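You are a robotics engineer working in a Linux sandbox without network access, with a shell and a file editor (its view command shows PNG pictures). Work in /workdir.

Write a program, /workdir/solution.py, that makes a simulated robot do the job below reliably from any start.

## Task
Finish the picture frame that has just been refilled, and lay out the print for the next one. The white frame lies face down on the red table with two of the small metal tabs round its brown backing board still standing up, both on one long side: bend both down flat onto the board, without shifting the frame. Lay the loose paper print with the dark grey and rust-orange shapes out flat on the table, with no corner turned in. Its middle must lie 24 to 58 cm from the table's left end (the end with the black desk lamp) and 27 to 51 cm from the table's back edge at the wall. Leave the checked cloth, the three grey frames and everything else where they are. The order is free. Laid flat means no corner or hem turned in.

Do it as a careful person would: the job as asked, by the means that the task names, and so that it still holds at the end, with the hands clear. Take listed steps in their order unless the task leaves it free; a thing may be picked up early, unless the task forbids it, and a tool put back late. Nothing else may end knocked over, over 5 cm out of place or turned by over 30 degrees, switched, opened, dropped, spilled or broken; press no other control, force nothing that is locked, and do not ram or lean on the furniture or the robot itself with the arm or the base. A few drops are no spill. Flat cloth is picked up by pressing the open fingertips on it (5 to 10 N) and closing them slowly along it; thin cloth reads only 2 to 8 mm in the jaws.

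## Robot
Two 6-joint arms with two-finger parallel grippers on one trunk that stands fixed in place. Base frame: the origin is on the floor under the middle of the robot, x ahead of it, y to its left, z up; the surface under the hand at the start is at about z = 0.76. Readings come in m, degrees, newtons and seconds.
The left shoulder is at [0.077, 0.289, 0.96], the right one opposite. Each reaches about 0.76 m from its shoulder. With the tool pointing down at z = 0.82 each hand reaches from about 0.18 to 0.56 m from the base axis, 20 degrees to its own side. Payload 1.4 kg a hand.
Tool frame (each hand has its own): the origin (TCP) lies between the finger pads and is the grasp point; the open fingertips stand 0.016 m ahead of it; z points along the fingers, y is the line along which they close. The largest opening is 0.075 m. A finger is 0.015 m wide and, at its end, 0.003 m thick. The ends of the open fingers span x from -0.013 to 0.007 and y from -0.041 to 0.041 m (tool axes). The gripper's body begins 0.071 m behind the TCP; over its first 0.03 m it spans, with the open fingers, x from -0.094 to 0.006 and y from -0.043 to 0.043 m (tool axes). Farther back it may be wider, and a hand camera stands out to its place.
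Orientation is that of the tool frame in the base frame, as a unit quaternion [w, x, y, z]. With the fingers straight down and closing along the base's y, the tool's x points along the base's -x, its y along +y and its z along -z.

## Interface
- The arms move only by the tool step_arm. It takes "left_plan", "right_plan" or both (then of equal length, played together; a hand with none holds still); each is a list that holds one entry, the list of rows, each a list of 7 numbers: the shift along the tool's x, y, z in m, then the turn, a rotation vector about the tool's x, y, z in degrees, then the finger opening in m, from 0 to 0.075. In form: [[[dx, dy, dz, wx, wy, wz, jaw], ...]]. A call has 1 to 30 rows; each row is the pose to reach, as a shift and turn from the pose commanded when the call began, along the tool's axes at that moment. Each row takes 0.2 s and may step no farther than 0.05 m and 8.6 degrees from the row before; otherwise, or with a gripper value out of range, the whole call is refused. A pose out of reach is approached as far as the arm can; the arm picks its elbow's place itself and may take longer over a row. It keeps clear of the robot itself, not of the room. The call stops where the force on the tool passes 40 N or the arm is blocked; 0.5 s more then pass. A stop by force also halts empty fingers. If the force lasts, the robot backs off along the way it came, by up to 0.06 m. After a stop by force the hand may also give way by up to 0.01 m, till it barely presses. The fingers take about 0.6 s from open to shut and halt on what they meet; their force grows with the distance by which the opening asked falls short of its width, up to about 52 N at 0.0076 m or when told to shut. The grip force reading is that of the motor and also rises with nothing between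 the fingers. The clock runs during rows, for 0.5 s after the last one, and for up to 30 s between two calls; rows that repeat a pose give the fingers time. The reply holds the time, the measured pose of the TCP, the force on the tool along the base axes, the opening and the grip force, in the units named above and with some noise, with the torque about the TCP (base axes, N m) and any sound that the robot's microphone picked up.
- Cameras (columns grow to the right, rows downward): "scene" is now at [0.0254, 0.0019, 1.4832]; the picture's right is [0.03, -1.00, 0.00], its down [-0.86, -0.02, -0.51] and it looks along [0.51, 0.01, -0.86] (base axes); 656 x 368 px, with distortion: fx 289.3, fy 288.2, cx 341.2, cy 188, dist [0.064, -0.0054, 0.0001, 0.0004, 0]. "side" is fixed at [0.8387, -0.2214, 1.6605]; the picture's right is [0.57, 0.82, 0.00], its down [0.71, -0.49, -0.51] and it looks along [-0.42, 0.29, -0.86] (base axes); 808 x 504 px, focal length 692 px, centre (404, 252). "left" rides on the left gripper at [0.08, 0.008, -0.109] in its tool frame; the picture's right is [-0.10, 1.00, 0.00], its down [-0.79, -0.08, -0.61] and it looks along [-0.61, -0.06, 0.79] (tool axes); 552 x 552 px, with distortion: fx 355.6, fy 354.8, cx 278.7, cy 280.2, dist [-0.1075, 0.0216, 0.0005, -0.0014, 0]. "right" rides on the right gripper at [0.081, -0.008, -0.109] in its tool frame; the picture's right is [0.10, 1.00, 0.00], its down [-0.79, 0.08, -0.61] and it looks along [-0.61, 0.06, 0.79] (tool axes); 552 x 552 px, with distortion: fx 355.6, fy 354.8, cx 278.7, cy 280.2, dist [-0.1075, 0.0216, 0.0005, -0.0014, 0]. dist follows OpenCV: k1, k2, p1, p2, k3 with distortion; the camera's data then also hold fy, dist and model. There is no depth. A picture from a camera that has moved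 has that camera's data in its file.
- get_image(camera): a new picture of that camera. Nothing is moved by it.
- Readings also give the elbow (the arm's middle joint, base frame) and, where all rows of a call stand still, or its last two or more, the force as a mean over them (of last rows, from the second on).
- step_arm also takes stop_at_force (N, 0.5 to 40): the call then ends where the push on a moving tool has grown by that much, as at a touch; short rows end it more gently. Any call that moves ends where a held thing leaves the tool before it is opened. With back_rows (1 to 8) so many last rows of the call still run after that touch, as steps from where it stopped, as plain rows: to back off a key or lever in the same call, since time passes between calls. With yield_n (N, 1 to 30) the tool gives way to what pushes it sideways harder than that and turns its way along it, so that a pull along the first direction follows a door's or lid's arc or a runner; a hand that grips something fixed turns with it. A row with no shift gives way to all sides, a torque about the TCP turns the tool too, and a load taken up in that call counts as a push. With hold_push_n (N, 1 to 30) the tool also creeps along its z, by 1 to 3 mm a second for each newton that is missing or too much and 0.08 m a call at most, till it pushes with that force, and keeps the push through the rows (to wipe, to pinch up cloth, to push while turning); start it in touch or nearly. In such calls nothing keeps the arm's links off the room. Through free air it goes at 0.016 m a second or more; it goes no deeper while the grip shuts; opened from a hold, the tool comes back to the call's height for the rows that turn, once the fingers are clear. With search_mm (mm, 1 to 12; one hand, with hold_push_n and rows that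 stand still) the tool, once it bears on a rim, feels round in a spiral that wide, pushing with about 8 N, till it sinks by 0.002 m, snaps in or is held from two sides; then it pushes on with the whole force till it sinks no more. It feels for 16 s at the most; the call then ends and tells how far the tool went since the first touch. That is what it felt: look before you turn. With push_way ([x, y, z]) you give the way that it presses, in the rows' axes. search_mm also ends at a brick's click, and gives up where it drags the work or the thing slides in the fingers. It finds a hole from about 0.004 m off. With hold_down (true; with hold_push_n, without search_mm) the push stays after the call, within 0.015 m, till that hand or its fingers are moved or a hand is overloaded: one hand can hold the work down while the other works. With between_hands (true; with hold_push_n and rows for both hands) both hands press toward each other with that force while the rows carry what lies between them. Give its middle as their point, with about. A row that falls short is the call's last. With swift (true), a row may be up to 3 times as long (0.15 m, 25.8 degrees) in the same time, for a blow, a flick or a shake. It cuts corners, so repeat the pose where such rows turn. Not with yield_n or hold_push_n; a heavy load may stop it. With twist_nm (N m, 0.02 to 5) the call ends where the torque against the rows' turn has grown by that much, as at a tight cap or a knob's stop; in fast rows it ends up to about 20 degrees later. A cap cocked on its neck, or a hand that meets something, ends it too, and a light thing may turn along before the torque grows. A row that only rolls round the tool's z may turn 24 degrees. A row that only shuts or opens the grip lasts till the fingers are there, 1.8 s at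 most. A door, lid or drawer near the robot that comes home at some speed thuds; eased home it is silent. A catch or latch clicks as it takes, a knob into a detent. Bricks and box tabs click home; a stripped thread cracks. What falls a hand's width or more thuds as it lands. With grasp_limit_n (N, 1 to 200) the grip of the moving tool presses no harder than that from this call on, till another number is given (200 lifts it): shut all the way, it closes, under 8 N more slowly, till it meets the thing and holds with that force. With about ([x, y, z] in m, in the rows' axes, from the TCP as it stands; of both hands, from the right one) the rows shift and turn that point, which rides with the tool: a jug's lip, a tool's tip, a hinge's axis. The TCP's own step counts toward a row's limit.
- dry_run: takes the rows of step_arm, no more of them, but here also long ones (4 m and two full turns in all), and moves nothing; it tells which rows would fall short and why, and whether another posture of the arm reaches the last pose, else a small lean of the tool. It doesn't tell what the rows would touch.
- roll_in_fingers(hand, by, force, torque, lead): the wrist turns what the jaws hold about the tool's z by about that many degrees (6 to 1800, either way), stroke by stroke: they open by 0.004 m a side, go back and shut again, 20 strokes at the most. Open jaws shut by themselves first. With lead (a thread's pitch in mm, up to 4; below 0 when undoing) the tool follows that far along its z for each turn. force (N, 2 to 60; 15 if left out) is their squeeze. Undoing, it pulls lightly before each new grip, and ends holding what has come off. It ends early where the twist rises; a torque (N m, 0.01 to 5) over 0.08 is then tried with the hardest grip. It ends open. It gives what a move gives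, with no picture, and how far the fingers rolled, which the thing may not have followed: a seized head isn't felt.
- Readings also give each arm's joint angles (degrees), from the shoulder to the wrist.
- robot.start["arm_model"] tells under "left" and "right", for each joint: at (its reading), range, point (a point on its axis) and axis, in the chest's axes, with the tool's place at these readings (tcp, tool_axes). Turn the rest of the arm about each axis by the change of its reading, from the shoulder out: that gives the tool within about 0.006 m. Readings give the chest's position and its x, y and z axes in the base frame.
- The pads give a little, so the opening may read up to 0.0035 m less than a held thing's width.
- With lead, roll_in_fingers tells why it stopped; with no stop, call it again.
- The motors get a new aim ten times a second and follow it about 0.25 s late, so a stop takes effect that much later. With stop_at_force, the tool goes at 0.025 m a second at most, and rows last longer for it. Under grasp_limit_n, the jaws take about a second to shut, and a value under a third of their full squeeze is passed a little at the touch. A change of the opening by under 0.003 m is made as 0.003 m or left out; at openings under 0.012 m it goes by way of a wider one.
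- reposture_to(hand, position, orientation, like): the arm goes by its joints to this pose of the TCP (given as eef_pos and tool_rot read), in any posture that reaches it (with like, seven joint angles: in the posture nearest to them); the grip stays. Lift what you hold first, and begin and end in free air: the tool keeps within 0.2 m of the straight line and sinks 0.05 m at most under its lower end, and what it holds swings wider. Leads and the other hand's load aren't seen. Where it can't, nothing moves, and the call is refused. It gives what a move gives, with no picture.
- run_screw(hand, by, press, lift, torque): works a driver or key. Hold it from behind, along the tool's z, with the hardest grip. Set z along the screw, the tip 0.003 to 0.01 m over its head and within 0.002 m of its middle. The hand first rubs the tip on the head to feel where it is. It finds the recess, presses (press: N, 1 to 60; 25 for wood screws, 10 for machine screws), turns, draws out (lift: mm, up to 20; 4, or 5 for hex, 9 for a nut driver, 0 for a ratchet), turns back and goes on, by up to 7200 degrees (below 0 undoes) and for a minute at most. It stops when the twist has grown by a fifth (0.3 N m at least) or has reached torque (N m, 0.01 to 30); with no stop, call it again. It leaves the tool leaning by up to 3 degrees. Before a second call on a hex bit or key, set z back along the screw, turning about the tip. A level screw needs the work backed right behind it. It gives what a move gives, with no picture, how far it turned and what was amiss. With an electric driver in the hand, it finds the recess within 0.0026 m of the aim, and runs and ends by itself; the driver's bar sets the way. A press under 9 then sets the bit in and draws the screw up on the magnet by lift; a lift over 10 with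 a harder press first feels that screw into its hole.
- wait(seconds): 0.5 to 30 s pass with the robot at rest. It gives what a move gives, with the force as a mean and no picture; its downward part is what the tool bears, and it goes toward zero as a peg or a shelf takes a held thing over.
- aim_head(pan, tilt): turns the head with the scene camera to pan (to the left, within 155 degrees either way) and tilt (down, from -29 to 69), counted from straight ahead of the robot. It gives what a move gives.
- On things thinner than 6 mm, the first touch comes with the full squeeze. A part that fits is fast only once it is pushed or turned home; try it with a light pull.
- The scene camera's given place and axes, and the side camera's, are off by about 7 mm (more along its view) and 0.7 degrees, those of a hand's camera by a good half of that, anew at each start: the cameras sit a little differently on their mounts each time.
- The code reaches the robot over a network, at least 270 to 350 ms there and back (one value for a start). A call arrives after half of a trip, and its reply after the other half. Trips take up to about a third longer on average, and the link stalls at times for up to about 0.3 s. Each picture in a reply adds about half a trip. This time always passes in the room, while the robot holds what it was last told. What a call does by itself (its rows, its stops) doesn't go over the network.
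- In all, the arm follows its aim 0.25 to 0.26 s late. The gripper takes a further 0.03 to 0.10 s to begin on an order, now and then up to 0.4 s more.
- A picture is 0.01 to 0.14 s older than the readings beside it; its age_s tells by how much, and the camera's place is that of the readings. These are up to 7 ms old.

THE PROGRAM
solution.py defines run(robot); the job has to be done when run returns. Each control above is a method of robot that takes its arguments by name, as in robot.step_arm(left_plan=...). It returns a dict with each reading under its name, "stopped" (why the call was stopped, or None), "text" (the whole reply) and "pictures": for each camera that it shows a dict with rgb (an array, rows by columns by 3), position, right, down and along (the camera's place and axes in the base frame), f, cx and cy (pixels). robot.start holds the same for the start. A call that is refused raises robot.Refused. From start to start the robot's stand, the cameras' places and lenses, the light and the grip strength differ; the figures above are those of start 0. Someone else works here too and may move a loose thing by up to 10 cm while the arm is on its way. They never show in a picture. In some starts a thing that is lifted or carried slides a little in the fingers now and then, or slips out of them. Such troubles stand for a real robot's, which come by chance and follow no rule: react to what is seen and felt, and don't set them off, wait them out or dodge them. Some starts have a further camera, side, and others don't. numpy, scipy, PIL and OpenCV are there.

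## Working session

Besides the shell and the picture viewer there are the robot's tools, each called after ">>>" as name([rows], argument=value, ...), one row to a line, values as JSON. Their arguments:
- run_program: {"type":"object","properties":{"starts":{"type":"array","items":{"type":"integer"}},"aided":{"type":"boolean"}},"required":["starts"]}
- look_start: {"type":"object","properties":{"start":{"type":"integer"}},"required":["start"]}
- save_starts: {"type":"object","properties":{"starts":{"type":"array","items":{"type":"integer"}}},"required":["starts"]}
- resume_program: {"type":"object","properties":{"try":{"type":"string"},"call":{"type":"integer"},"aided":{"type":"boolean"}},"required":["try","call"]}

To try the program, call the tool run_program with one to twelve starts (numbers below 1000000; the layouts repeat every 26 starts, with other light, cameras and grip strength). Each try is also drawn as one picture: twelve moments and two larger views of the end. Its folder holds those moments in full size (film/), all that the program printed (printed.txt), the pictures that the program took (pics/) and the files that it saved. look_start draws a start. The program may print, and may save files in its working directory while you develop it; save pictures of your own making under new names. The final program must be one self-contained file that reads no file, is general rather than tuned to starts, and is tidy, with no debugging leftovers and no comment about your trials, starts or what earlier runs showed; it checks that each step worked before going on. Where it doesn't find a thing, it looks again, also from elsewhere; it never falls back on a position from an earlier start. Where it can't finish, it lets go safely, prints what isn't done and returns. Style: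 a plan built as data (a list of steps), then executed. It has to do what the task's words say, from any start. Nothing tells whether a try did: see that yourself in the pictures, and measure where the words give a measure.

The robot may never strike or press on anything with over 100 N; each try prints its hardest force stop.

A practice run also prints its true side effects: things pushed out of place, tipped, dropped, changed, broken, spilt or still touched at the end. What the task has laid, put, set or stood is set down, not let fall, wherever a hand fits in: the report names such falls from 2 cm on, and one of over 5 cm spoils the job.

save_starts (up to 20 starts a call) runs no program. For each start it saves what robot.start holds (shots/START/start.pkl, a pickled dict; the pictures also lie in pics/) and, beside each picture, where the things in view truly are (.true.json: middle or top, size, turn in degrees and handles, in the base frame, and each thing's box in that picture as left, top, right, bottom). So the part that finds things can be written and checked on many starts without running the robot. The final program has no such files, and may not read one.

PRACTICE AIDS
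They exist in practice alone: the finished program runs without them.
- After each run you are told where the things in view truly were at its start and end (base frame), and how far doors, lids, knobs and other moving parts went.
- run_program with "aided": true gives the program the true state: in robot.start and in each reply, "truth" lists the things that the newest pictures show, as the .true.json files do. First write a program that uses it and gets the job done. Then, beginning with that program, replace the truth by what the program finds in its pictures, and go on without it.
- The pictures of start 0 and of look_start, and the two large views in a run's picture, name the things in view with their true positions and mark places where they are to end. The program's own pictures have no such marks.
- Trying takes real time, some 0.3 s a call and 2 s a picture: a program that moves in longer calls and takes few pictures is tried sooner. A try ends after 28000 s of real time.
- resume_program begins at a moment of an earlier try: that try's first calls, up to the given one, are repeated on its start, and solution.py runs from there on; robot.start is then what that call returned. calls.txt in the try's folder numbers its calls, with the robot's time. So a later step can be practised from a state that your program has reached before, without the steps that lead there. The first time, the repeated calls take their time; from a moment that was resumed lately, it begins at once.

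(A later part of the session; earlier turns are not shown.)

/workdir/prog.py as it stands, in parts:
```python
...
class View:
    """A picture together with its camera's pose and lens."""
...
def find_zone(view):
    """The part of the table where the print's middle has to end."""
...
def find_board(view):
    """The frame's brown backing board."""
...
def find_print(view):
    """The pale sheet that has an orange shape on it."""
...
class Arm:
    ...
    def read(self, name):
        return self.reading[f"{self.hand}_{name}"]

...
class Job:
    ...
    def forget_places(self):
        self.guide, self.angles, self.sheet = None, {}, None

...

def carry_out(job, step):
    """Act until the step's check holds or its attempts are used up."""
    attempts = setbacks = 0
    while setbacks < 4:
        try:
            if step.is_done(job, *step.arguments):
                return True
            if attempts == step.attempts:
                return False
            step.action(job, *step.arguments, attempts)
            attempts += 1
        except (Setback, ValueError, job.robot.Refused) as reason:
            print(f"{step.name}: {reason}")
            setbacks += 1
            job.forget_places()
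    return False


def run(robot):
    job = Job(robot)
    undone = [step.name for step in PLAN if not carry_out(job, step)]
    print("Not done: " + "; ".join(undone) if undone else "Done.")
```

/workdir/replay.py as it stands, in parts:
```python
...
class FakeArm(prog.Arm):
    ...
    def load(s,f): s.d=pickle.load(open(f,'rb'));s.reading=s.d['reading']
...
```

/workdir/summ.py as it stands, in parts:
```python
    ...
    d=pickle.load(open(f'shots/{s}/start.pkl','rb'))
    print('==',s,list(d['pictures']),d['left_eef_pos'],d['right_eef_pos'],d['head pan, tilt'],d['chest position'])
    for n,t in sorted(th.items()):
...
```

```bash
cd /workdir; python - <<'E'
s=open('prog.py').read()
old=s[s.index('def carry_out'):s.index('def run(robot)')]
new='''def carry_out(job, step):
    """Act until the step's check holds or its attempts are used up."""
    attempts, setbacks = 0, []
    while len(setbacks) < 4:
        try:
            if step.is_done(job, *step.arguments):
                return True
            if attempts == step.attempts:
                return False
            step.action(job, *step.arguments, attempts)
            attempts += 1
        except (Setback, ValueError, job.robot.Refused) as reason:
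            if str(reason) not in setbacks:
                print(f"{step.name}: {reason}")
            setbacks.append(str(reason))
            job.forget_places()
    return False


'''
open('prog.py','w').write(s.replace(old,new))
E
python -c "
import prog,json,cv2
p=json.load(open('runs/038_start41237/pics/005_scene.json'));p['rgb']=cv2.imread('runs/038_start41237/pics/005_scene.png')[...,::-1]
v=prog.View(p);print(prog.find_board(v),prog.find_zone(v),prog.find_print(v).rect,sep='\n')
"; python sv.py; cp prog.py prog_v10.py; cp prog.py solution.py; cat solution_dev.py; cat devwrap.py
```

```text
Rect(centre=array([ 0.34249996, -0.39125008]), size=array([0.29249996, 0.20499996]), yaw=0.0)
Rect(centre=array([0.48252287, 0.26545042]), size=array([0.24, 0.34]), yaw=0.5630853772163391)
Rect(centre=array([ 0.60057739, -0.03022758]), size=array([0.3013838 , 0.21436441]), yaw=-2.337310791015625)
66 table, orange, paper, board
[ 0.34 -0.13  0.07 -0.4  -0.42  0.05 -0.2  -0.3 ]
[ 0.33 -0.14  0.06 -0.43 -0.43  0.02 -0.21 -0.32]
[ 0.35 -0.12  0.07 -0.36 -0.4   0.06 -0.2  -0.29]
import sys
sys.path.insert(0,'/workdir')
import devwrap
def run(robot): devwrap.run(robot)
import sys,pickle,numpy as np
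sys.path.insert(0,'/workdir')
np.set_printoptions(precision=4,suppress=True,linewidth=200)
LOG=open('log.txt','w',buffering=1)
def log(*a): print(*a,file=LOG)
mm=lambda a:'('+' '.join(f'{1000*x:.1f}' for x in a)+')'
class Proxy:
    def __init__(s,r): s.r=r;s.start=r.start;s.Refused=r.Refused;s.n=0;s.k=0;s.last=r.start;s.truth=[]
    def __getattr__(s,name):
        f=getattr(s.r,name)
        def call(**kw):
            s.n+=1;r=f(**kw)
            if name=='step_arm':
                h='left' if 'left_plan' in kw else 'right';s.last=r
                o={k:v for k,v in kw.items() if 'plan' not in k and k!='push_way'}
                log(f"  [{s.n}] {h[0]} t={r['time_s']} n={len(kw[h+'_plan'][0])} p={mm(r[h+'_eef_pos'])} F={r[h+'_contact_force']} gap={r[h+'_finger_gap']} G={r[h+'_grasp_force']} {o or ''} {r['stopped'] or ''} {' '.join('!!'+l for l in r['text'].splitlines() if 'reach' in l or 'sound' in l or 'left the' in l)} {s.told(r.get('truth',[]))}")
            if name=='get_image':
                d=dict(r);d['reading']={k:v for k,v in s.last.items() if k!='pictures'}
                s.file=f"p{s.k:02d}_{kw['camera']}.pkl";pickle.dump(d,open(s.file,'wb'));s.k+=1
                s.truth=r.get('truth',[]);log(f"  [{s.n}] {s.file} {s.told()}")
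            return r
        return call
    def told(s,truth=None):
        o=[]
        for t in (s.truth if truth is None else truth):
            n=t['name']
            if n=='white picture frame': o.append(f"fr={t['centre'][:2]},{t['yaw']}")
            if 'left tab' in n and 'frame' in n: o.append(f"{n[12]}={t['now']}")
            if 'print' in n: o.append(f"pr={t['centre'][:2]},{t['lies_open']}")
            if 'cloth' in n: o.append(f"cl={t['centre'][:2]}")
        return ' '.join(sorted(o))
def instrument(prog,px):
    look=prog.FrameGuide.look
    def l(s,*a,**k):
        v=look(s,*a,**k)
        log(f"       tip={mm(s.tip)} shift={mm(s.fix[0])} turn={prog.Rotation.from_matrix(s.fix[1]).as_rotvec(degrees=True).round(1)} te={mm(s.tip_error)}")
        pickle.dump((v.position,v.axes),open(px.file.replace('.pkl','.pose'),'wb'))
        return v
    prog.FrameGuide.look=l
    dr=prog.FrameWatch.drift
    def drf(s,p):
        r=dr(s,p);log(f"       DRIFT ({r[0][0]*1000:.1f},{r[0][1]*1000:.1f},{r[1]:.1f})");return r
    prog.FrameWatch.drift=drf
    def mk(f,name):
        def g(s,*a,**k): log(name,a);return f(s,*a,**k)
        return g
    prog.Job.view_frame=mk(prog.Job.view_frame,'view_frame')
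    prog.PLAN[:]=[st._replace(action=mk(st.action,st.action.__name__)) if st.action else st for st in prog.PLAN]
    for name in('tab_angle','standing_tabs','touch_point','has_left_its_place','find_board','find_zone','find_print'):
        def mk2(f,name=name):
            def g(*a):
                r=f(*a);log('      ',name,'->',getattr(r,'rect',r));return r
            return g
        setattr(prog,name,mk2(getattr(prog,name)))
def run(robot,patch=None):
    import prog
    px=Proxy(robot);instrument(prog,px)
    if patch: patch(prog,px)
    prog.run(px)
```

>>> run_program(starts=[41237,1151,1181,1130,1191,1015])

```text
start 41237: the program ran to its end; ended at 133 s after 101 calls; force stops 0; side effects: none; picture: runs/045_start41237/film.png
truly, at the start (base frame, m): rust abstract print middle [0.611, -0.031, 0.761], its own corners [[0.467, 0.081, 0.761], [0.457, -0.129, 0.761], [0.754, -0.142, 0.761], [0.764, 0.068, 0.761]], 100% lying open; near left table part top [0.515, 0.27, 0.76], turned -90.0 degrees; white frame upper left tab middle [0.425, -0.284, 0.779], turned to 90.0 degrees (shut 0.0, open 92.0); white frame backing board middle [0.35, -0.39, 0.77], turned -90.0 degrees; white frame pane middle [0.35, -0.39, 0.768], turned -90.0 degrees; white picture frame middle [0.35, -0.39, 0.768], turned -90.0 degrees; checked cloth middle [0.499, -0.182, 0.766], its own corners [[0.564, -0.228, 0.765], [0.581, -0.256, 0.763], [0.586, -0.25, 0.761], [0.502, -0.171, 0.77]], 26% lying open; white frame upper right tab middle [0.425, -0.49, 0.772], turned to -0.0 degrees (shut 0.0, open 92.0); white frame top tab middle [0.494, -0.435, 0.772], turned to -0.0 degrees (shut 0.0, open 92.0)
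truly, at the end (base frame, m): rust abstract print middle [0.531, 0.217, 0.76], its own corners [[0.377, 0.314, 0.76], [0.389, 0.104, 0.76], [0.686, 0.121, 0.76], [0.674, 0.33, 0.761]], 100% lying open; near left table part top [0.515, 0.27, 0.76], turned -90.0 degrees; white frame upper left tab middle [0.425, -0.289, 0.772], turned to -0.0 degrees (shut 0.0, open 92.0); white frame lower left tab middle [0.275, -0.289, 0.772], turned to -0.0 degrees (shut 0.0, open 92.0); white frame lower right tab middle [0.276, -0.49, 0.772], turned to -0.0 degrees (shut 0.0, open 92.0); white frame bottom tab middle [0.206, -0.39, 0.772], turned to -0.0 degrees (shut 0.0, open 92.0); white frame backing board middle [0.351, -0.39, 0.77], turned -90.0 degrees; white frame pane middle [0.351, -0.39, 0.768], turned -90.0 degrees; white picture frame middle [0.351, -0.39, 0.768], turned -90.0 degrees; white frame upper right tab middle [0.426, -0.49, 0.772], turned to -0.0 degrees (shut 0.0, open 92.0); spray bottle trigger middle [0.424, 0.636, 0.985], turned to -0.0 degrees (shut 0.0, open 20.0); spray bottle middle [0.43, 0.6, 0.895], turned -80.0 degrees; dry-wipe marker middle [0.476, 0.496, 0.769], turned -108.0 degrees; marker cap middle [0.525, 0.48, 0.769], turned -108.0 degrees; tumbler middle [0.58, 0.51, 0.806], turned -90.0 degrees; checked cloth middle [0.499, -0.182, 0.766], its own corners [[0.564, -0.228, 0.765], [0.581, -0.256, 0.763], [0.586, -0.25, 0.761], [0.502, -0.171, 0.77]], 26% lying open
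truly, parts that move: white frame upper left tab turns from 0 (shut) to 92 (open) degrees: 90 at the start, -0 to 90 on the way, -0 at the end; white frame upper right tab turns from 0 (shut) to 92 (open) degrees: -0 at the start, -0 to -0 on the way, -0 at the end; white frame top tab turns from 0 (shut) to 92 (open) degrees: -0 at the start, -0 to -0 on the way, -0 at the end; spray bottle trigger turns from 0 (shut) to 20 (open) degrees: -0 at the start, -0 to -0 on the way, -0 at the end; white frame lower left tab turns from 0 (shut) to 92 (open) degrees: 90 at the start, -0 to 90 on the way, -0 at the end; white frame bottom tab turns from 0 (shut) to 92 (open) degrees: -0 at the start, -0 to -0 on the way, -0 at the end; white frame lower right tab turns from 0 (shut) to 92 (open) degrees: -0 at the start, -0 to -0 on the way, -0 at the end; white frame hanger ring turns from 0 (shut) to 165 (open) degrees: -0 at the start, -0 to -0 on the way, -0 at the end
Done.

start 1151: the program ran to its end; ended at 149 s after 113 calls; force stops 0; side effects: none; picture: runs/045_start1151/film.png
truly, at the start (base frame, m): rust abstract print middle [0.611, -0.031, 0.761], its own corners [[0.467, 0.081, 0.761], [0.457, -0.129, 0.761], [0.754, -0.142, 0.761], [0.764, 0.068, 0.761]], 100% lying open; near left table part top [0.515, 0.27, 0.76], turned -90.0 degrees; white frame upper left tab middle [0.425, -0.284, 0.779], turned to 90.0 degrees (shut 0.0, open 92.0); white frame backing board middle [0.35, -0.39, 0.77], turned -90.0 degrees; white frame pane middle [0.35, -0.39, 0.768], turned -90.0 degrees; white picture frame middle [0.35, -0.39, 0.768], turned -90.0 degrees; white frame bottom tab middle [0.206, -0.39, 0.772], turned to -0.0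 degrees (shut 0.0, open 92.0); checked cloth middle [0.499, -0.182, 0.766], its own corners [[0.564, -0.228, 0.765], [0.581, -0.256, 0.763], [0.586, -0.25, 0.761], [0.502, -0.171, 0.77]], 26% lying open; white frame hanger ring middle [0.467, -0.39, 0.773], turned to -0.0 degrees (shut 0.0, open 165.0); white frame lower right tab middle [0.275, -0.49, 0.772], turned to -0.0 degrees (shut 0.0, open 92.0); white frame top tab middle [0.494, -0.435, 0.772], turned to -0.0 degrees (shut 0.0, open 92.0); white frame upper right tab middle [0.425, -0.49, 0.772], turned to -0.0 degrees (shut 0.0, open 92.0)
truly, at the end (base frame, m): rust abstract print middle [0.552, 0.265, 0.76], its own corners [[0.393, 0.353, 0.76], [0.416, 0.144, 0.76], [0.711, 0.177, 0.76], [0.688, 0.386, 0.761]], 100% lying open; near left table part top [0.515, 0.27, 0.76], turned -90.0 degrees; white frame upper left tab middle [0.426, -0.29, 0.772], turned to -0.0 degrees (shut 0.0, open 92.0); white frame lower left tab middle [0.276, -0.29, 0.772], turned to -0.0 degrees (shut 0.0, open 92.0); white frame lower right tab middle [0.276, -0.49, 0.772], turned to -0.0 degrees (shut 0.0, open 92.0); white frame bottom tab middle [0.207, -0.39, 0.772], turned to -0.0 degrees (shut 0.0, open 92.0); white frame backing board middle [0.351, -0.39, 0.77], turned -90.0 degrees; white frame pane middle [0.351, -0.39, 0.768], turned -90.0 degrees; white picture frame middle [0.351, -0.39, 0.768], turned -90.0 degrees; white frame upper right tab middle [0.426, -0.491, 0.772], turned to -0.0 degrees (shut 0.0, open 92.0); white frame hanger ring middle [0.468, -0.39, 0.773], turned to -0.0 degrees (shut 0.0, open 165.0); spray bottle middle [0.43, 0.6, 0.895], turned -80.0 degrees; dry-wipe marker middle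 [0.476, 0.496, 0.769], turned -108.0 degrees; marker cap middle [0.525, 0.48, 0.769], turned -108.0 degrees; tumbler middle [0.58, 0.51, 0.806], turned -90.0 degrees; checked cloth middle [0.499, -0.182, 0.766], its own corners [[0.564, -0.228, 0.765], [0.581, -0.256, 0.763], [0.586, -0.25, 0.761], [0.502, -0.171, 0.77]], 26% lying open
truly, parts that move: white frame upper left tab turns from 0 (shut) to 92 (open) degrees: 90 at the start, -0 to 90.1 on the way, -0 at the end; white frame bottom tab turns from 0 (shut) to 92 (open) degrees: -0 at the start, -0 to -0 on the way, -0 at the end; white frame hanger ring turns from 0 (shut) to 165 (open) degrees: -0 at the start, -0 to -0 on the way, -0 at the end; white frame lower right tab turns from 0 (shut) to 92 (open) degrees: -0 at the start, -0 to -0 on the way, -0 at the end; white frame top tab turns from 0 (shut) to 92 (open) degrees: -0 at the start, -0 to -0 on the way, -0 at the end; white frame upper right tab turns from 0 (shut) to 92 (open) degrees: -0 at the start, -0 to -0 on the way, -0 at the end; spray bottle trigger turns from 0 (shut) to 20 (open) degrees: -0 at the start, -0 to -0 on the way, -0 at the end; white frame lower left tab turns from 0 (shut) to 92 (open) degrees: 90 at the start, -0 to 90 on the way, -0 at the end
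Done.

start 1181: the program ran to its end; ended at 143 s after 105 calls; force stops 0; side effects: none; picture: runs/045_start1181/film.png
truly, at the start (base frame, m): rust abstract print middle [0.661, -0.031, 0.761], its own corners [[0.517, 0.081, 0.761], [0.507, -0.129, 0.761], [0.804, -0.142, 0.761], [0.814, 0.068, 0.761]], 100% lying open; near left table part top [0.565, 0.27, 0.76], turned -90.0 degrees; white frame bottom tab middle [0.256, -0.39, 0.772], turned to -0.0 degrees (shut 0.0, open 92.0); white frame backing board middle [0.4, -0.39, 0.77], turned -90.0 degrees; white frame pane middle [0.4, -0.39, 0.768], turned -90.0 degrees; white picture frame middle [0.4, -0.39, 0.768], turned -90.0 degrees; white frame lower right tab middle [0.325, -0.49, 0.772], turned to -0.0 degrees (shut 0.0, open 92.0); white frame upper right tab middle [0.475, -0.49, 0.772], turned to -0.0 degrees (shut 0.0, open 92.0); right table drawer middle [0.397, -0.233, 0.671], slid to 0.0 (shut 0.0, open 0.34); checked cloth middle [0.549, -0.182, 0.766], its own corners [[0.614, -0.228, 0.765], [0.631, -0.256, 0.763], [0.636, -0.25, 0.761], [0.552, -0.171, 0.77]], 26% lying open
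truly, at the end (base frame, m): rust abstract print middle [0.587, 0.232, 0.76], its own corners [[0.432, 0.326, 0.76], [0.446, 0.117, 0.76], [0.743, 0.137, 0.76], [0.728, 0.347, 0.761]], 100% lying open; near left table part top [0.565, 0.27, 0.76], turned -90.0 degrees; white frame upper left tab middle [0.474, -0.29, 0.772], turned to -0.0 degrees (shut 0.0, open 92.0); white frame lower left tab middle [0.324, -0.289, 0.772], turned to -0.0 degrees (shut 0.0, open 92.0); white frame bottom tab middle [0.255, -0.389, 0.772], turned to -0.0 degrees (shut 0.0, open 92.0); white frame lower right tab middle [0.323, -0.49, 0.772], turned to -0.0 degrees (shut 0.0, open 92.0); white frame backing board middle [0.398, -0.389, 0.77], turned -90.0 degrees; white picture frame middle [0.399, -0.39, 0.768], turned -90.0 degrees; white frame upper right tab middle [0.473, -0.491, 0.772], turned to -0.0 degrees (shut 0.0, open 92.0); spray bottle middle [0.48, 0.6, 0.895], turned -80.0 degrees; left table drawer middle [0.397, 0.34, 0.671], slid to 0.0 (shut 0.0, open 0.34); dry-wipe marker middle [0.526, 0.496, 0.769], turned -108.0 degrees; marker cap middle [0.575, 0.48, 0.769], turned -108.0 degrees; right table drawer middle [0.397, -0.233, 0.671], slid to 0.0 (shut 0.0, open 0.34)
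truly, parts that move: white frame bottom tab turns from 0 (shut) to 92 (open) degrees: -0 at the start, -0 to -0 on the way, -0 at the end; white frame lower right tab turns from 0 (shut) to 92 (open) degrees: -0 at the start, -0 to -0 on the way, -0 at the end; white frame upper right tab turns from 0 (shut) to 92 (open) degrees: -0 at the start, -0 to -0 on the way, -0 at the end; right table drawer slides from 0 (shut) to 340 (open) mm: 0 at the start, 0 to 0 on the way, 0 at the end; spray bottle trigger turns from 0 (shut) to 20 (open) degrees: -0 at the start, -0 to -0 on the way, -0 at the end; left table drawer slides from 0 (shut) to 340 (open) mm: 0 at the start, 0 to 0 on the way, 0 at the end; white frame lower left tab turns from 0 (shut) to 92 (open) degrees: 90 at the start, -0 to 90 on the way, -0 at the end; white frame top tab turns from 0 (shut) to 92 (open) degrees: -0 at the start, -0 to -0 on the way, -0 at the end
Done.

start 1130: the program ran to its end; ended at 136 s after 100 calls; force stops 0; side effects: none; picture: runs/045_start1130/film.png
truly, at the start (base frame, m): rust abstract print middle [0.711, 0.019, 0.761], its own corners [[0.567, 0.131, 0.761], [0.557, -0.079, 0.761], [0.854, -0.092, 0.761], [0.864, 0.118, 0.761]], 100% lying open; near left table part top [0.615, 0.32, 0.76], turned -90.0 degrees; white frame lower left tab middle [0.375, -0.234, 0.779], turned to 90.0 degrees (shut 0.0, open 92.0); white frame bottom tab middle [0.306, -0.34, 0.772], turned to -0.0 degrees (shut 0.0, open 92.0); white frame backing board middle [0.45, -0.34, 0.77], turned -90.0 degrees; white frame pane middle [0.45, -0.34, 0.768], turned -90.0 degrees; white picture frame middle [0.45, -0.34, 0.768], turned -90.0 degrees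; right table drawer middle [0.447, -0.183, 0.671], slid to 0.0 (shut 0.0, open 0.34); white frame lower right tab middle [0.375, -0.44, 0.772], turned to -0.0 degrees (shut 0.0, open 92.0); checked cloth middle [0.599, -0.132, 0.766], its own corners [[0.664, -0.178, 0.765], [0.681, -0.206, 0.763], [0.686, -0.2, 0.761], [0.602, -0.121, 0.77]], 26% lying open; white frame upper right tab middle [0.525, -0.44, 0.772], turned to -0.0 degrees (shut 0.0, open 92.0)
truly, at the end (base frame, m): rust abstract print middle [0.626, 0.256, 0.76], its own corners [[0.491, 0.378, 0.76], [0.466, 0.17, 0.76], [0.761, 0.134, 0.76], [0.786, 0.342, 0.761]], 100% lying open; near left table part top [0.615, 0.32, 0.76], turned -90.0 degrees; white frame upper left tab middle [0.525, -0.241, 0.772], turned to -0.0 degrees (shut 0.0, open 92.0); white frame lower left tab middle [0.375, -0.24, 0.772], turned to -0.0 degrees (shut 0.0, open 92.0); white frame lower right tab middle [0.375, -0.441, 0.772], turned to -0.0 degrees (shut 0.0, open 92.0); white frame bottom tab middle [0.306, -0.34, 0.772], turned to -0.0 degrees (shut 0.0, open 92.0); white frame backing board middle [0.45, -0.341, 0.77], turned -90.0 degrees; white frame pane middle [0.45, -0.341, 0.768], turned -90.0 degrees; white picture frame middle [0.45, -0.341, 0.768], turned -90.0 degrees; left table drawer middle [0.447, 0.39, 0.671], slid to 0.0 (shut 0.0, open 0.34); spray bottle middle [0.53, 0.65, 0.895], turned -80.0 degrees; dry-wipe marker middle [0.576, 0.546, 0.769], turned -108.0 degrees
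truly, parts that move: white frame lower left tab turns from 0 (shut) to 92 (open) degrees: 90 at the start, -0 to 90 on the way, -0 at the end; white frame bottom tab turns from 0 (shut) to 92 (open) degrees: -0 at the start, -0 to -0 on the way, -0 at the end; right table drawer slides from 0 (shut) to 340 (open) mm: 0 at the start, 0 to 0 on the way, 0 at the end; white frame lower right tab turns from 0 (shut) to 92 (open) degrees: -0 at the start, -0 to -0 on the way, -0 at the end; white frame upper right tab turns from 0 (shut) to 92 (open) degrees: -0 at the start, -0 to -0 on the way, -0 at the end; left table drawer slides from 0 (shut) to 340 (open) mm: 0 at the start, 0 to 0 on the way, 0 at the end; spray bottle trigger turns from 0 (shut) to 20 (open) degrees: -0 at the start, -0 to -0 on the way, -0 at the end; white frame hanger ring turns from 0 (shut) to 165 (open) degrees: -0 at the start, -0 to -0 on the way, -0 at the end
Done.

start 1191: the program ran to its end; ended at 147 s after 105 calls; force stops 0; side effects: none; picture: runs/045_start1191/film.png
truly, at the start (base frame, m): rust abstract print middle [0.661, -0.031, 0.761], its own corners [[0.517, 0.081, 0.761], [0.507, -0.129, 0.761], [0.804, -0.142, 0.761], [0.814, 0.068, 0.761]], 100% lying open; near left table part top [0.565, 0.27, 0.76], turned -90.0 degrees; white frame bottom tab middle [0.256, -0.39, 0.772], turned to -0.0 degrees (shut 0.0, open 92.0); white frame backing board middle [0.4, -0.39, 0.77], turned -90.0 degrees; white frame pane middle [0.4, -0.39, 0.768], turned -90.0 degrees; white picture frame middle [0.4, -0.39, 0.768], turned -90.0 degrees; checked cloth middle [0.549, -0.182, 0.766], its own corners [[0.614, -0.228, 0.765], [0.631, -0.256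, 0.763], [0.636, -0.25, 0.761], [0.552, -0.171, 0.77]], 26% lying open; white frame hanger ring middle [0.517, -0.39, 0.773], turned to -0.0 degrees (shut 0.0, open 165.0); white frame lower right tab middle [0.325, -0.49, 0.772], turned to -0.0 degrees (shut 0.0, open 92.0); right table drawer middle [0.397, -0.233, 0.671], slid to 0.0 (shut 0.0, open 0.34); white frame upper right tab middle [0.475, -0.49, 0.772], turned to -0.0 degrees (shut 0.0, open 92.0)
truly, at the end (base frame, m): rust abstract print middle [0.6, 0.235, 0.76], its own corners [[0.444, 0.329, 0.76], [0.459, 0.12, 0.76], [0.755, 0.142, 0.76], [0.74, 0.351, 0.761]], 100% lying open; near left table part top [0.565, 0.27, 0.76], turned -90.0 degrees; white frame upper left tab middle [0.476, -0.289, 0.772], turned to -0.0 degrees (shut 0.0, open 92.0); white frame lower left tab middle [0.326, -0.289, 0.772], turned to -0.0 degrees (shut 0.0, open 92.0); white frame bottom tab middle [0.257, -0.39, 0.772], turned to -0.0 degrees (shut 0.0, open 92.0); white frame lower right tab middle [0.326, -0.49, 0.772], turned to -0.0 degrees (shut 0.0, open 92.0); white frame backing board middle [0.401, -0.389, 0.77], turned -90.0 degrees; white frame pane middle [0.401, -0.389, 0.768], turned -90.0 degrees; white picture frame middle [0.401, -0.39, 0.768], turned -90.0 degrees; spray bottle middle [0.48, 0.6, 0.895], turned -80.0 degrees; white frame hanger ring middle [0.518, -0.389, 0.773], turned to -0.0 degrees (shut 0.0, open 165.0); dry-wipe marker middle [0.526, 0.496, 0.769], turned -108.0 degrees; marker cap middle [0.575, 0.48, 0.769], turned -108.0 degrees; right table drawer middle [0.397, -0.233, 0.671], slid to 0.0 (shut 0.0, open 0.34)
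truly, parts that move: white frame bottom tab turns from 0 (shut) to 92 (open) degrees: -0 at the start, -0 to -0 on the way, -0 at the end; white frame hanger ring turns from 0 (shut) to 165 (open) degrees: -0 at the start, -0 to -0 on the way, -0 at the end; white frame lower right tab turns from 0 (shut) to 92 (open) degrees: -0 at the start, -0 to -0 on the way, -0 at the end; right table drawer slides from 0 (shut) to 340 (open) mm: 0 at the start, 0 to 0 on the way, 0 at the end; white frame upper right tab turns from 0 (shut) to 92 (open) degrees: -0 at the start, -0 to -0 on the way, -0 at the end; spray bottle trigger turns from 0 (shut) to 20 (open) degrees: -0 at the start, -0 to -0 on the way, -0 at the end; white frame lower left tab turns from 0 (shut) to 92 (open) degrees: 90 at the start, -0 to 90 on the way, -0 at the end; white frame top tab turns from 0 (shut) to 92 (open) degrees: -0 at the start, -0 to -0 on the way, -0 at the end
Done.

start 1015: the program ran to its end; ended at 134 s after 96 calls; force stops 0; side effects: none; picture: runs/045_start1015/film.png
truly, at the start (base frame, m): rust abstract print middle [0.611, -0.03, 0.761], its own corners [[0.467, 0.081, 0.761], [0.457, -0.129, 0.761], [0.754, -0.142, 0.761], [0.764, 0.068, 0.761]], 100% lying open; near left table part top [0.515, 0.27, 0.76], turned -90.0 degrees; white frame upper left tab middle [0.425, -0.284, 0.779], turned to 90.0 degrees (shut 0.0, open 92.0); white frame bottom tab middle [0.206, -0.39, 0.772], turned to -0.0 degrees (shut 0.0, open 92.0); white frame backing board middle [0.35, -0.39, 0.77], turned -90.0 degrees; white frame pane middle [0.35, -0.39, 0.768], turned -90.0 degrees; white picture frame middle [0.35, -0.39, 0.768], turned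 -90.0 degrees; white frame lower right tab middle [0.275, -0.49, 0.772], turned to -0.0 degrees (shut 0.0, open 92.0); checked cloth middle [0.499, -0.182, 0.766], its own corners [[0.564, -0.228, 0.765], [0.581, -0.256, 0.763], [0.587, -0.25, 0.761], [0.502, -0.171, 0.77]], 26% lying open; white frame upper right tab middle [0.425, -0.49, 0.772], turned to -0.0 degrees (shut 0.0, open 92.0); white frame top tab middle [0.494, -0.435, 0.772], turned to -0.0 degrees (shut 0.0, open 92.0)
truly, at the end (base frame, m): rust abstract print middle [0.541, 0.226, 0.76], its own corners [[0.392, 0.33, 0.76], [0.393, 0.12, 0.76], [0.69, 0.122, 0.76], [0.689, 0.332, 0.761]], 100% lying open; near left table part top [0.515, 0.27, 0.76], turned -90.0 degrees; white frame upper left tab middle [0.425, -0.29, 0.772], turned to -0.0 degrees (shut 0.0, open 92.0); white frame lower left tab middle [0.275, -0.291, 0.772], turned to -0.0 degrees (shut 0.0, open 92.0); white frame lower right tab middle [0.276, -0.491, 0.772], turned to -0.0 degrees (shut 0.0, open 92.0); white frame bottom tab middle [0.206, -0.391, 0.772], turned to -0.0 degrees (shut 0.0, open 92.0); white frame backing board middle [0.35, -0.391, 0.77], turned -90.0 degrees; white frame pane middle [0.35, -0.391, 0.768], turned -90.0 degrees; white picture frame middle [0.351, -0.391, 0.768], turned -90.0 degrees; white frame upper right tab middle [0.426, -0.491, 0.772], turned to -0.0 degrees (shut 0.0, open 92.0); spray bottle middle [0.43, 0.6, 0.895], turned -80.0 degrees; dry-wipe marker middle [0.476, 0.496, 0.769], turned -108.0 degrees; marker cap middle [0.525, 0.48, 0.769], turned -108.0 degrees; tumbler middle [0.58, 0.51, 0.806], turned -90.0 degrees; checked cloth middle [0.499, -0.182, 0.766], its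 own corners [[0.564, -0.228, 0.765], [0.581, -0.256, 0.763], [0.587, -0.25, 0.761], [0.502, -0.171, 0.77]], 26% lying open
truly, parts that move: white frame upper left tab turns from 0 (shut) to 92 (open) degrees: 90 at the start, -0 to 90 on the way, -0 at the end; white frame bottom tab turns from 0 (shut) to 92 (open) degrees: -0 at the start, -0 to -0 on the way, -0 at the end; white frame lower right tab turns from 0 (shut) to 92 (open) degrees: -0 at the start, -0 to -0 on the way, -0 at the end; white frame upper right tab turns from 0 (shut) to 92 (open) degrees: -0 at the start, -0 to -0 on the way, -0 at the end; white frame top tab turns from 0 (shut) to 92 (open) degrees: -0 at the start, -0 to -0 on the way, -0 at the end; spray bottle trigger turns from 0 (shut) to 20 (open) degrees: -0 at the start, -0 to -0 on the way, -0 at the end; white frame lower left tab turns from 0 (shut) to 92 (open) degrees: 90 at the start, -0 to 90 on the way, -0 at the end; white frame hanger ring turns from 0 (shut) to 165 (open) degrees: -0 at the start, -0 to -0 on the way, -0 at the end
Done.
```

```bash
cd /workdir; rm -rf faults; mkdir -m 777 faults; cat > solution_fault.py <<'E'
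import sys,os,numpy as np,cv2
sys.path.insert(0,'/workdir')
import devwrap
FAULTS=[{'right':(-.45,0,.30,0),'scene':(.35,0,-.30,0)},
        {'right':(.35,0,-.35,0),'scene':(.5,.5,.5,0)},
        {'right':(.55,.55,.55,0),'scene':(-.6,-.6,-.6,0)},
        {'right':(-.65,-.65,-.65,0),'scene':(-.55,0,.35,0)},
        {'right':(0,0,0,1.3),'scene':(0,0,0,0.9)}]
def patch(prog,px):
    k=None
    for j in range(len(FAULTS)):
        try: os.close(os.open(f'/workdir/faults/{j}',os.O_CREAT|os.O_EXCL));k=j;break
        except FileExistsError: pass
        except OSError: break
    if k is None: k=int(abs(px.start['left_eef_pos'][0])*1e4)%len(FAULTS)
    print('fault',k,FAULTS[k])
    real=px.r
    class R:
        def __getattr__(s,n): return getattr(real,n)
        def get_image(s,camera):
            r=real.get_image(camera=camera);f=FAULTS[k].get(camera)
            if f:
                p=r['pictures'][camera];x=np.array(p['rgb'],np.float32)
                if f[3]: x=cv2.GaussianBlur(x,(0,0),f[3])+np.random.normal(0,2,x.shape)
                p['rgb']=np.clip(np.round(x*np.exp(f[:3])),0,255).astype(np.uint8)
            return r
    px.r=R()
def run(robot): devwrap.run(robot,patch)
E
cp solution_fault.py solution.py
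```

```text
(no output)
```

>>> run_program(starts=[1100,1101,1102,1103,1104])

```text
start 1100: the program ran to its end; ended at 151 s after 108 calls; force stops 0; side effects: none; picture: runs/046_start1100/film.png
truly, at the start (base frame, m): rust abstract print middle [0.661, -0.031, 0.761], its own corners [[0.517, 0.081, 0.761], [0.507, -0.129, 0.761], [0.804, -0.142, 0.761], [0.814, 0.068, 0.761]], 100% lying open; near left table part top [0.565, 0.27, 0.76], turned -90.0 degrees; white frame lower left tab middle [0.325, -0.284, 0.779], turned to 90.0 degrees (shut 0.0, open 92.0); white frame bottom tab middle [0.256, -0.39, 0.772], turned to -0.0 degrees (shut 0.0, open 92.0); white frame backing board middle [0.4, -0.39, 0.77], turned -90.0 degrees; white frame pane middle [0.4, -0.39, 0.768], turned -90.0 degrees; white picture frame middle [0.4, -0.39, 0.768], turned -90.0 degrees; white frame lower right tab middle [0.325, -0.49, 0.772], turned to -0.0 degrees (shut 0.0, open 92.0); right table drawer middle [0.397, -0.233, 0.671], slid to 0.0 (shut 0.0, open 0.34); checked cloth middle [0.549, -0.182, 0.766], its own corners [[0.614, -0.228, 0.765], [0.631, -0.256, 0.763], [0.636, -0.25, 0.761], [0.552, -0.171, 0.77]], 26% lying open; white frame upper right tab middle [0.475, -0.49, 0.772], turned to -0.0 degrees (shut 0.0, open 92.0)
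truly, at the end (base frame, m): rust abstract print middle [0.571, 0.21, 0.76], its own corners [[0.441, 0.338, 0.76], [0.407, 0.131, 0.76], [0.7, 0.082, 0.76], [0.734, 0.29, 0.761]], 100% lying open; near left table part top [0.565, 0.27, 0.76], turned -90.0 degrees; white frame upper left tab middle [0.473, -0.291, 0.772], turned to -0.0 degrees (shut 0.0, open 92.0); white frame lower left tab middle [0.323, -0.288, 0.772], turned to -0.0 degrees (shut 0.0, open 92.0); white frame bottom tab middle [0.252, -0.388, 0.772], turned to -0.0 degrees (shut 0.0, open 92.0); white frame lower right tab middle [0.32, -0.489, 0.772], turned to -0.0 degrees (shut 0.0, open 92.0); white frame backing board middle [0.396, -0.389, 0.77], turned -91.0 degrees; white frame pane middle [0.397, -0.389, 0.768], turned -91.0 degrees; white picture frame middle [0.397, -0.39, 0.768], turned -91.0 degrees; spray bottle middle [0.48, 0.6, 0.895], turned -80.0 degrees; dry-wipe marker middle [0.526, 0.496, 0.769], turned -108.0 degrees; marker cap middle [0.575, 0.48, 0.769], turned -108.0 degrees; right table drawer middle [0.397, -0.233, 0.671], slid to 0.0 (shut 0.0, open 0.34)
truly, parts that move: white frame lower left tab turns from 0 (shut) to 92 (open) degrees: 90 at the start, -0 to 90 on the way, -0 at the end; white frame bottom tab turns from 0 (shut) to 92 (open) degrees: -0 at the start, -0 to -0 on the way, -0 at the end; white frame lower right tab turns from 0 (shut) to 92 (open) degrees: -0 at the start, -0 to -0 on the way, -0 at the end; right table drawer slides from 0 (shut) to 340 (open) mm: 0 at the start, 0 to 0 on the way, 0 at the end; white frame upper right tab turns from 0 (shut) to 92 (open) degrees: -0 at the start, -0 to -0 on the way, -0 at the end; spray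 bottle trigger turns from 0 (shut) to 20 (open) degrees: -0 at the start, -0 to -0 on the way, -0 at the end; white frame top tab turns from 0 (shut) to 92 (open) degrees: -0 at the start, -0 to -0 on the way, -0 at the end; white frame hanger ring turns from 0 (shut) to 165 (open) degrees: -0 at the start, -0 to -0 on the way, -0 at the end
fault 2 {'right': (0.55, 0.55, 0.55, 0), 'scene': (-0.6, -0.6, -0.6, 0)}
Done.

start 1101: the program ran to its end; ended at 260 s after 196 calls; force stops 0; side effects: none; picture: runs/046_start1101/film.png
truly, at the start (base frame, m): rust abstract print middle [0.711, 0.019, 0.761], its own corners [[0.567, 0.131, 0.761], [0.557, -0.079, 0.761], [0.854, -0.092, 0.761], [0.864, 0.118, 0.761]], 100% lying open; near left table part top [0.615, 0.32, 0.76], turned -90.0 degrees; white frame upper left tab middle [0.525, -0.234, 0.779], turned to 90.0 degrees (shut 0.0, open 92.0); white frame bottom tab middle [0.306, -0.34, 0.772], turned to -0.0 degrees (shut 0.0, open 92.0); white frame backing board middle [0.45, -0.34, 0.77], turned -90.0 degrees; white frame pane middle [0.45, -0.34, 0.768], turned -90.0 degrees; white picture frame middle [0.45, -0.34, 0.768], turned -90.0 degrees; white frame lower right tab middle [0.375, -0.44, 0.772], turned to -0.0 degrees (shut 0.0, open 92.0); right table drawer middle [0.447, -0.183, 0.671], slid to 0.0 (shut 0.0, open 0.34); checked cloth middle [0.599, -0.132, 0.766], its own corners [[0.664, -0.178, 0.765], [0.681, -0.206, 0.763], [0.686, -0.2, 0.761], [0.602, -0.121, 0.77]], 26% lying open; white frame upper right tab middle [0.525, -0.44, 0.772], turned to -0.0 degrees (shut 0.0, open 92.0); left table drawer middle [0.447, 0.39, 0.671], slid to 0.0 (shut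 0.0, open 0.34)
truly, at the end (base frame, m): rust abstract print middle [0.63, 0.265, 0.76], its own corners [[0.494, 0.386, 0.76], [0.47, 0.177, 0.76], [0.766, 0.144, 0.76], [0.789, 0.353, 0.761]], 100% lying open; near left table part top [0.615, 0.32, 0.76], turned -90.0 degrees; white frame upper left tab middle [0.526, -0.238, 0.772], turned to -0.0 degrees (shut 0.0, open 92.0); white frame lower left tab middle [0.376, -0.232, 0.779], turned to 90.0 degrees (shut 0.0, open 92.0); white frame bottom tab middle [0.307, -0.339, 0.772], turned to -0.0 degrees (shut 0.0, open 92.0); white frame backing board middle [0.45, -0.339, 0.77], turned -90.0 degrees; white picture frame middle [0.451, -0.338, 0.768], turned -90.0 degrees; left table drawer middle [0.447, 0.39, 0.671], slid to 0.0 (shut 0.0, open 0.34); spray bottle middle [0.53, 0.65, 0.895], turned -80.0 degrees; dry-wipe marker middle [0.576, 0.546, 0.769], turned -108.0 degrees
truly, parts that move: white frame upper left tab turns from 0 (shut) to 92 (open) degrees: 90 at the start, -0 to 90 on the way, -0 at the end; white frame bottom tab turns from 0 (shut) to 92 (open) degrees: -0 at the start, -0 to -0 on the way, -0 at the end; white frame lower right tab turns from 0 (shut) to 92 (open) degrees: -0 at the start, -0 to -0 on the way, -0 at the end; right table drawer slides from 0 (shut) to 340 (open) mm: 0 at the start, 0 to 0 on the way, 0 at the end; white frame upper right tab turns from 0 (shut) to 92 (open) degrees: -0 at the start, -0 to -0 on the way, -0 at the end; left table drawer slides from 0 (shut) to 340 (open) mm: 0 at the start, 0 to 0 on the way, 0 at the end; spray bottle trigger turns from 0 (shut) to 20 (open) degrees: -0 at the start, -0 to -0 on the way, -0 at the end;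 white frame lower left tab turns from 0 (shut) to 92 (open) degrees: 90 at the start, 90 to 90 on the way, 90 at the end
fault 1 {'right': (0.35, 0, -0.35, 0), 'scene': (0.5, 0.5, 0.5, 0)}
tip the near tab over: the frame is not where it was
press the near tab flat: the frame is not where it was
Not done: tip the near tab over; press the near tab flat

start 1102: the program ran to its end; ended at 139 s after 107 calls; force stops 0; side effects: none; picture: runs/046_start1102/film.png
truly, at the start (base frame, m): rust abstract print middle [0.611, -0.031, 0.761], its own corners [[0.467, 0.081, 0.761], [0.457, -0.129, 0.761], [0.754, -0.142, 0.761], [0.764, 0.068, 0.761]], 100% lying open; near left table part top [0.515, 0.27, 0.76], turned -90.0 degrees; white frame upper left tab middle [0.425, -0.284, 0.779], turned to 90.0 degrees (shut 0.0, open 92.0); white frame lower left tab middle [0.275, -0.284, 0.779], turned to 90.0 degrees (shut 0.0, open 92.0); white frame backing board middle [0.35, -0.39, 0.77], turned -90.0 degrees; white frame pane middle [0.35, -0.39, 0.768], turned -90.0 degrees; white picture frame middle [0.35, -0.39, 0.768], turned -90.0 degrees; white frame hanger ring middle [0.467, -0.39, 0.773], turned to -0.0 degrees (shut 0.0, open 165.0); white frame lower right tab middle [0.275, -0.49, 0.772], turned to -0.0 degrees (shut 0.0, open 92.0); white frame upper right tab middle [0.425, -0.49, 0.772], turned to -0.0 degrees (shut 0.0, open 92.0); checked cloth middle [0.499, -0.182, 0.766], its own corners [[0.564, -0.228, 0.765], [0.581, -0.256, 0.763], [0.586, -0.25, 0.761], [0.502, -0.171, 0.77]], 26% lying open
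truly, at the end (base frame, m): rust abstract print middle [0.539, 0.231, 0.76], its own corners [[0.386, 0.33, 0.76], [0.395, 0.12, 0.76], [0.692, 0.132, 0.76], [0.683, 0.342, 0.761]], 100% lying open; near left table part top [0.515, 0.27, 0.76], turned -90.0 degrees; white frame upper left tab middle [0.425, -0.289, 0.772], turned to -0.0 degrees (shut 0.0, open 92.0); white frame lower left tab middle [0.275, -0.29, 0.772], turned to -0.0 degrees (shut 0.0, open 92.0); white frame lower right tab middle [0.276, -0.491, 0.772], turned to -0.0 degrees (shut 0.0, open 92.0); white frame bottom tab middle [0.206, -0.391, 0.772], turned to -0.0 degrees (shut 0.0, open 92.0); white frame backing board middle [0.35, -0.39, 0.77], turned -90.0 degrees; white frame pane middle [0.35, -0.39, 0.768], turned -90.0 degrees; white picture frame middle [0.35, -0.39, 0.768], turned -90.0 degrees; white frame upper right tab middle [0.426, -0.49, 0.772], turned to -0.0 degrees (shut 0.0, open 92.0); spray bottle middle [0.43, 0.6, 0.895], turned -80.0 degrees; dry-wipe marker middle [0.476, 0.496, 0.769], turned -108.0 degrees; marker cap middle [0.525, 0.48, 0.769], turned -108.0 degrees; tumbler middle [0.58, 0.51, 0.806], turned -90.0 degrees; checked cloth middle [0.499, -0.182, 0.766], its own corners [[0.564, -0.228, 0.765], [0.581, -0.256, 0.763], [0.586, -0.25, 0.761], [0.502, -0.171, 0.77]], 26% lying open
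truly, parts that move: white frame upper left tab turns from 0 (shut) to 92 (open) degrees: 90 at the start, -0 to 90 on the way, -0 at the end; white frame lower left tab turns from 0 (shut) to 92 (open) degrees: 90 at the start, -0 to 90.1 on the way, -0 at the end; white frame hanger ring turns from 0 (shut) to 165 (open) degrees: -0 at the start, -0 to -0 on the way, -0 at the end; white frame lower right tab turns from 0 (shut) to 92 (open) degrees: -0 at the start, -0 to -0 on the way, -0 at the end; white frame upper right tab turns from 0 (shut) to 92 (open) degrees: -0 at the start, -0 to -0 on the way, -0 at the end; spray bottle trigger turns from 0 (shut) to 20 (open) degrees: -0 at the start, -0 to -0 on the way, -0 at the end; white frame bottom tab turns from 0 (shut) to 92 (open) degrees: -0 at the start, -0 to -0 on the way, -0 at the end; white frame top tab turns from 0 (shut) to 92 (open) degrees: -0 at the start, -0 to -0 on the way, -0 at the end
fault 4 {'right': (0, 0, 0, 1.3), 'scene': (0, 0, 0, 0.9)}
Done.

start 1103: the program ran to its end; ended at 177 s after 121 calls; force stops 0; side effects: none; picture: runs/046_start1103/film.png
truly, at the start (base frame, m): rust abstract print middle [0.661, -0.031, 0.761], its own corners [[0.517, 0.081, 0.761], [0.507, -0.129, 0.761], [0.804, -0.142, 0.761], [0.814, 0.068, 0.761]], 100% lying open; near left table part top [0.565, 0.27, 0.76], turned -90.0 degrees; white frame upper left tab middle [0.475, -0.284, 0.779], turned to 90.0 degrees (shut 0.0, open 92.0); white frame bottom tab middle [0.256, -0.39, 0.772], turned to -0.0 degrees (shut 0.0, open 92.0); white frame backing board middle [0.4, -0.39, 0.77], turned -90.0 degrees; white frame pane middle [0.4, -0.39, 0.768],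 turned -90.0 degrees; white picture frame middle [0.4, -0.39, 0.768], turned -90.0 degrees; white frame lower right tab middle [0.325, -0.49, 0.772], turned to -0.0 degrees (shut 0.0, open 92.0); right table drawer middle [0.397, -0.233, 0.671], slid to 0.0 (shut 0.0, open 0.34); checked cloth middle [0.549, -0.182, 0.766], its own corners [[0.614, -0.228, 0.765], [0.631, -0.256, 0.763], [0.636, -0.25, 0.761], [0.552, -0.171, 0.77]], 26% lying open; white frame upper right tab middle [0.475, -0.49, 0.772], turned to -0.0 degrees (shut 0.0, open 92.0)
truly, at the end (base frame, m): rust abstract print middle [0.571, 0.213, 0.76], its own corners [[0.432, 0.33, 0.76], [0.414, 0.121, 0.76], [0.71, 0.096, 0.76], [0.728, 0.305, 0.761]], 100% lying open; near left table part top [0.565, 0.27, 0.76], turned -90.0 degrees; white frame upper left tab middle [0.475, -0.291, 0.772], turned to -0.0 degrees (shut 0.0, open 92.0); white frame lower left tab middle [0.325, -0.291, 0.772], turned to -0.0 degrees (shut 0.0, open 92.0); white frame bottom tab middle [0.255, -0.391, 0.772], turned to -0.0 degrees (shut 0.0, open 92.0); white frame lower right tab middle [0.324, -0.492, 0.772], turned to -0.0 degrees (shut 0.0, open 92.0); white frame backing board middle [0.4, -0.391, 0.77], turned -90.0 degrees; white picture frame middle [0.4, -0.392, 0.768], turned -90.0 degrees; spray bottle middle [0.48, 0.6, 0.895], turned -80.0 degrees; dry-wipe marker middle [0.526, 0.496, 0.769], turned -108.0 degrees; marker cap middle [0.575, 0.48, 0.769], turned -108.0 degrees; right table drawer middle [0.397, -0.233, 0.671], slid to 0.0 (shut 0.0, open 0.34)
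truly, parts that move: white frame upper left tab turns from 0 (shut) to 92 (open) degrees: 90 at the start, -0 to 90 on the way, -0 at the end; white frame bottom tab turns from 0 (shut) to 92 (open) degrees: -0 at the start, -0 to -0 on the way, -0 at the end; white frame lower right tab turns from 0 (shut) to 92 (open) degrees: -0 at the start, -0 to -0 on the way, -0 at the end; right table drawer slides from 0 (shut) to 340 (open) mm: 0 at the start, 0 to 0 on the way, 0 at the end; white frame upper right tab turns from 0 (shut) to 92 (open) degrees: -0 at the start, -0 to -0 on the way, -0 at the end; spray bottle trigger turns from 0 (shut) to 20 (open) degrees: -0 at the start, -0 to -0 on the way, -0 at the end; white frame lower left tab turns from 0 (shut) to 92 (open) degrees: 90 at the start, -0 to 90 on the way, -0 at the end; white frame top tab turns from 0 (shut) to 92 (open) degrees: -0 at the start, -0 to -0 on the way, -0 at the end
fault 0 {'right': (-0.45, 0, 0.3, 0), 'scene': (0.35, 0, -0.3, 0)}
Done.

start 1104: the program ran to its end; ended at 142 s after 96 calls; force stops 0; side effects: none; picture: runs/046_start1104/film.png
truly, at the start (base frame, m): rust abstract print middle [0.711, 0.019, 0.761], its own corners [[0.567, 0.131, 0.761], [0.557, -0.079, 0.761], [0.854, -0.092, 0.761], [0.864, 0.118, 0.761]], 100% lying open; near left table part top [0.615, 0.32, 0.76], turned -90.0 degrees; white frame lower left tab middle [0.375, -0.234, 0.779], turned to 90.0 degrees (shut 0.0, open 92.0); white frame bottom tab middle [0.306, -0.34, 0.772], turned to -0.0 degrees (shut 0.0, open 92.0); white frame backing board middle [0.45, -0.34, 0.77], turned -90.0 degrees; white picture frame middle [0.45, -0.34, 0.768], turned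 -90.0 degrees; white frame lower right tab middle [0.375, -0.44, 0.772], turned to -0.0 degrees (shut 0.0, open 92.0); right table drawer middle [0.447, -0.183, 0.671], slid to 0.0 (shut 0.0, open 0.34); checked cloth middle [0.599, -0.132, 0.766], its own corners [[0.664, -0.178, 0.765], [0.681, -0.206, 0.763], [0.686, -0.2, 0.761], [0.602, -0.121, 0.77]], 26% lying open; white frame upper right tab middle [0.525, -0.44, 0.772], turned to -0.0 degrees (shut 0.0, open 92.0)
truly, at the end (base frame, m): rust abstract print middle [0.631, 0.268, 0.76], its own corners [[0.484, 0.376, 0.76], [0.48, 0.166, 0.76], [0.777, 0.16, 0.76], [0.781, 0.369, 0.761]], 100% lying open; near left table part top [0.615, 0.32, 0.76], turned -90.0 degrees; white frame lower left tab middle [0.376, -0.24, 0.772], turned to -0.0 degrees (shut 0.0, open 92.0); white frame bottom tab middle [0.306, -0.339, 0.772], turned to -0.0 degrees (shut 0.0, open 92.0); white frame backing board middle [0.45, -0.34, 0.77], turned -90.0 degrees; white picture frame middle [0.45, -0.34, 0.768], turned -90.0 degrees; left table drawer middle [0.447, 0.39, 0.671], slid to 0.0 (shut 0.0, open 0.34); spray bottle middle [0.53, 0.65, 0.895], turned -80.0 degrees; dry-wipe marker middle [0.576, 0.546, 0.769], turned -108.0 degrees
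truly, parts that move: white frame lower left tab turns from 0 (shut) to 92 (open) degrees: 90 at the start, -0 to 90 on the way, -0 at the end; white frame bottom tab turns from 0 (shut) to 92 (open) degrees: -0 at the start, -0 to -0 on the way, -0 at the end; white frame lower right tab turns from 0 (shut) to 92 (open) degrees: -0 at the start, -0 to -0 on the way, -0 at the end; right table drawer slides from 0 (shut) to 340 (open) mm: 0 at the start, 0 to 0 on the way, 0 at the end; white frame upper right tab turns from 0 (shut) to 92 (open) degrees: -0 at the start, -0 to -0 on the way, -0 at the end; left table drawer slides from 0 (shut) to 340 (open) mm: 0 at the start, 0 to 0 on the way, 0 at the end; spray bottle trigger turns from 0 (shut) to 20 (open) degrees: -0 at the start, -0 to -0 on the way, -0 at the end; white frame top tab turns from 0 (shut) to 92 (open) degrees: -0 at the start, -0 to -0 on the way, -0 at the end
fault 3 {'right': (-0.65, -0.65, -0.65, 0), 'scene': (-0.55, 0, 0.35, 0)}
Done.
```

```bash
cd /workdir; cp prog.py solution.py; ls runs | tail -6
```

```text
045_start41237
046_start1100
046_start1101
046_start1102
046_start1103
046_start1104
```

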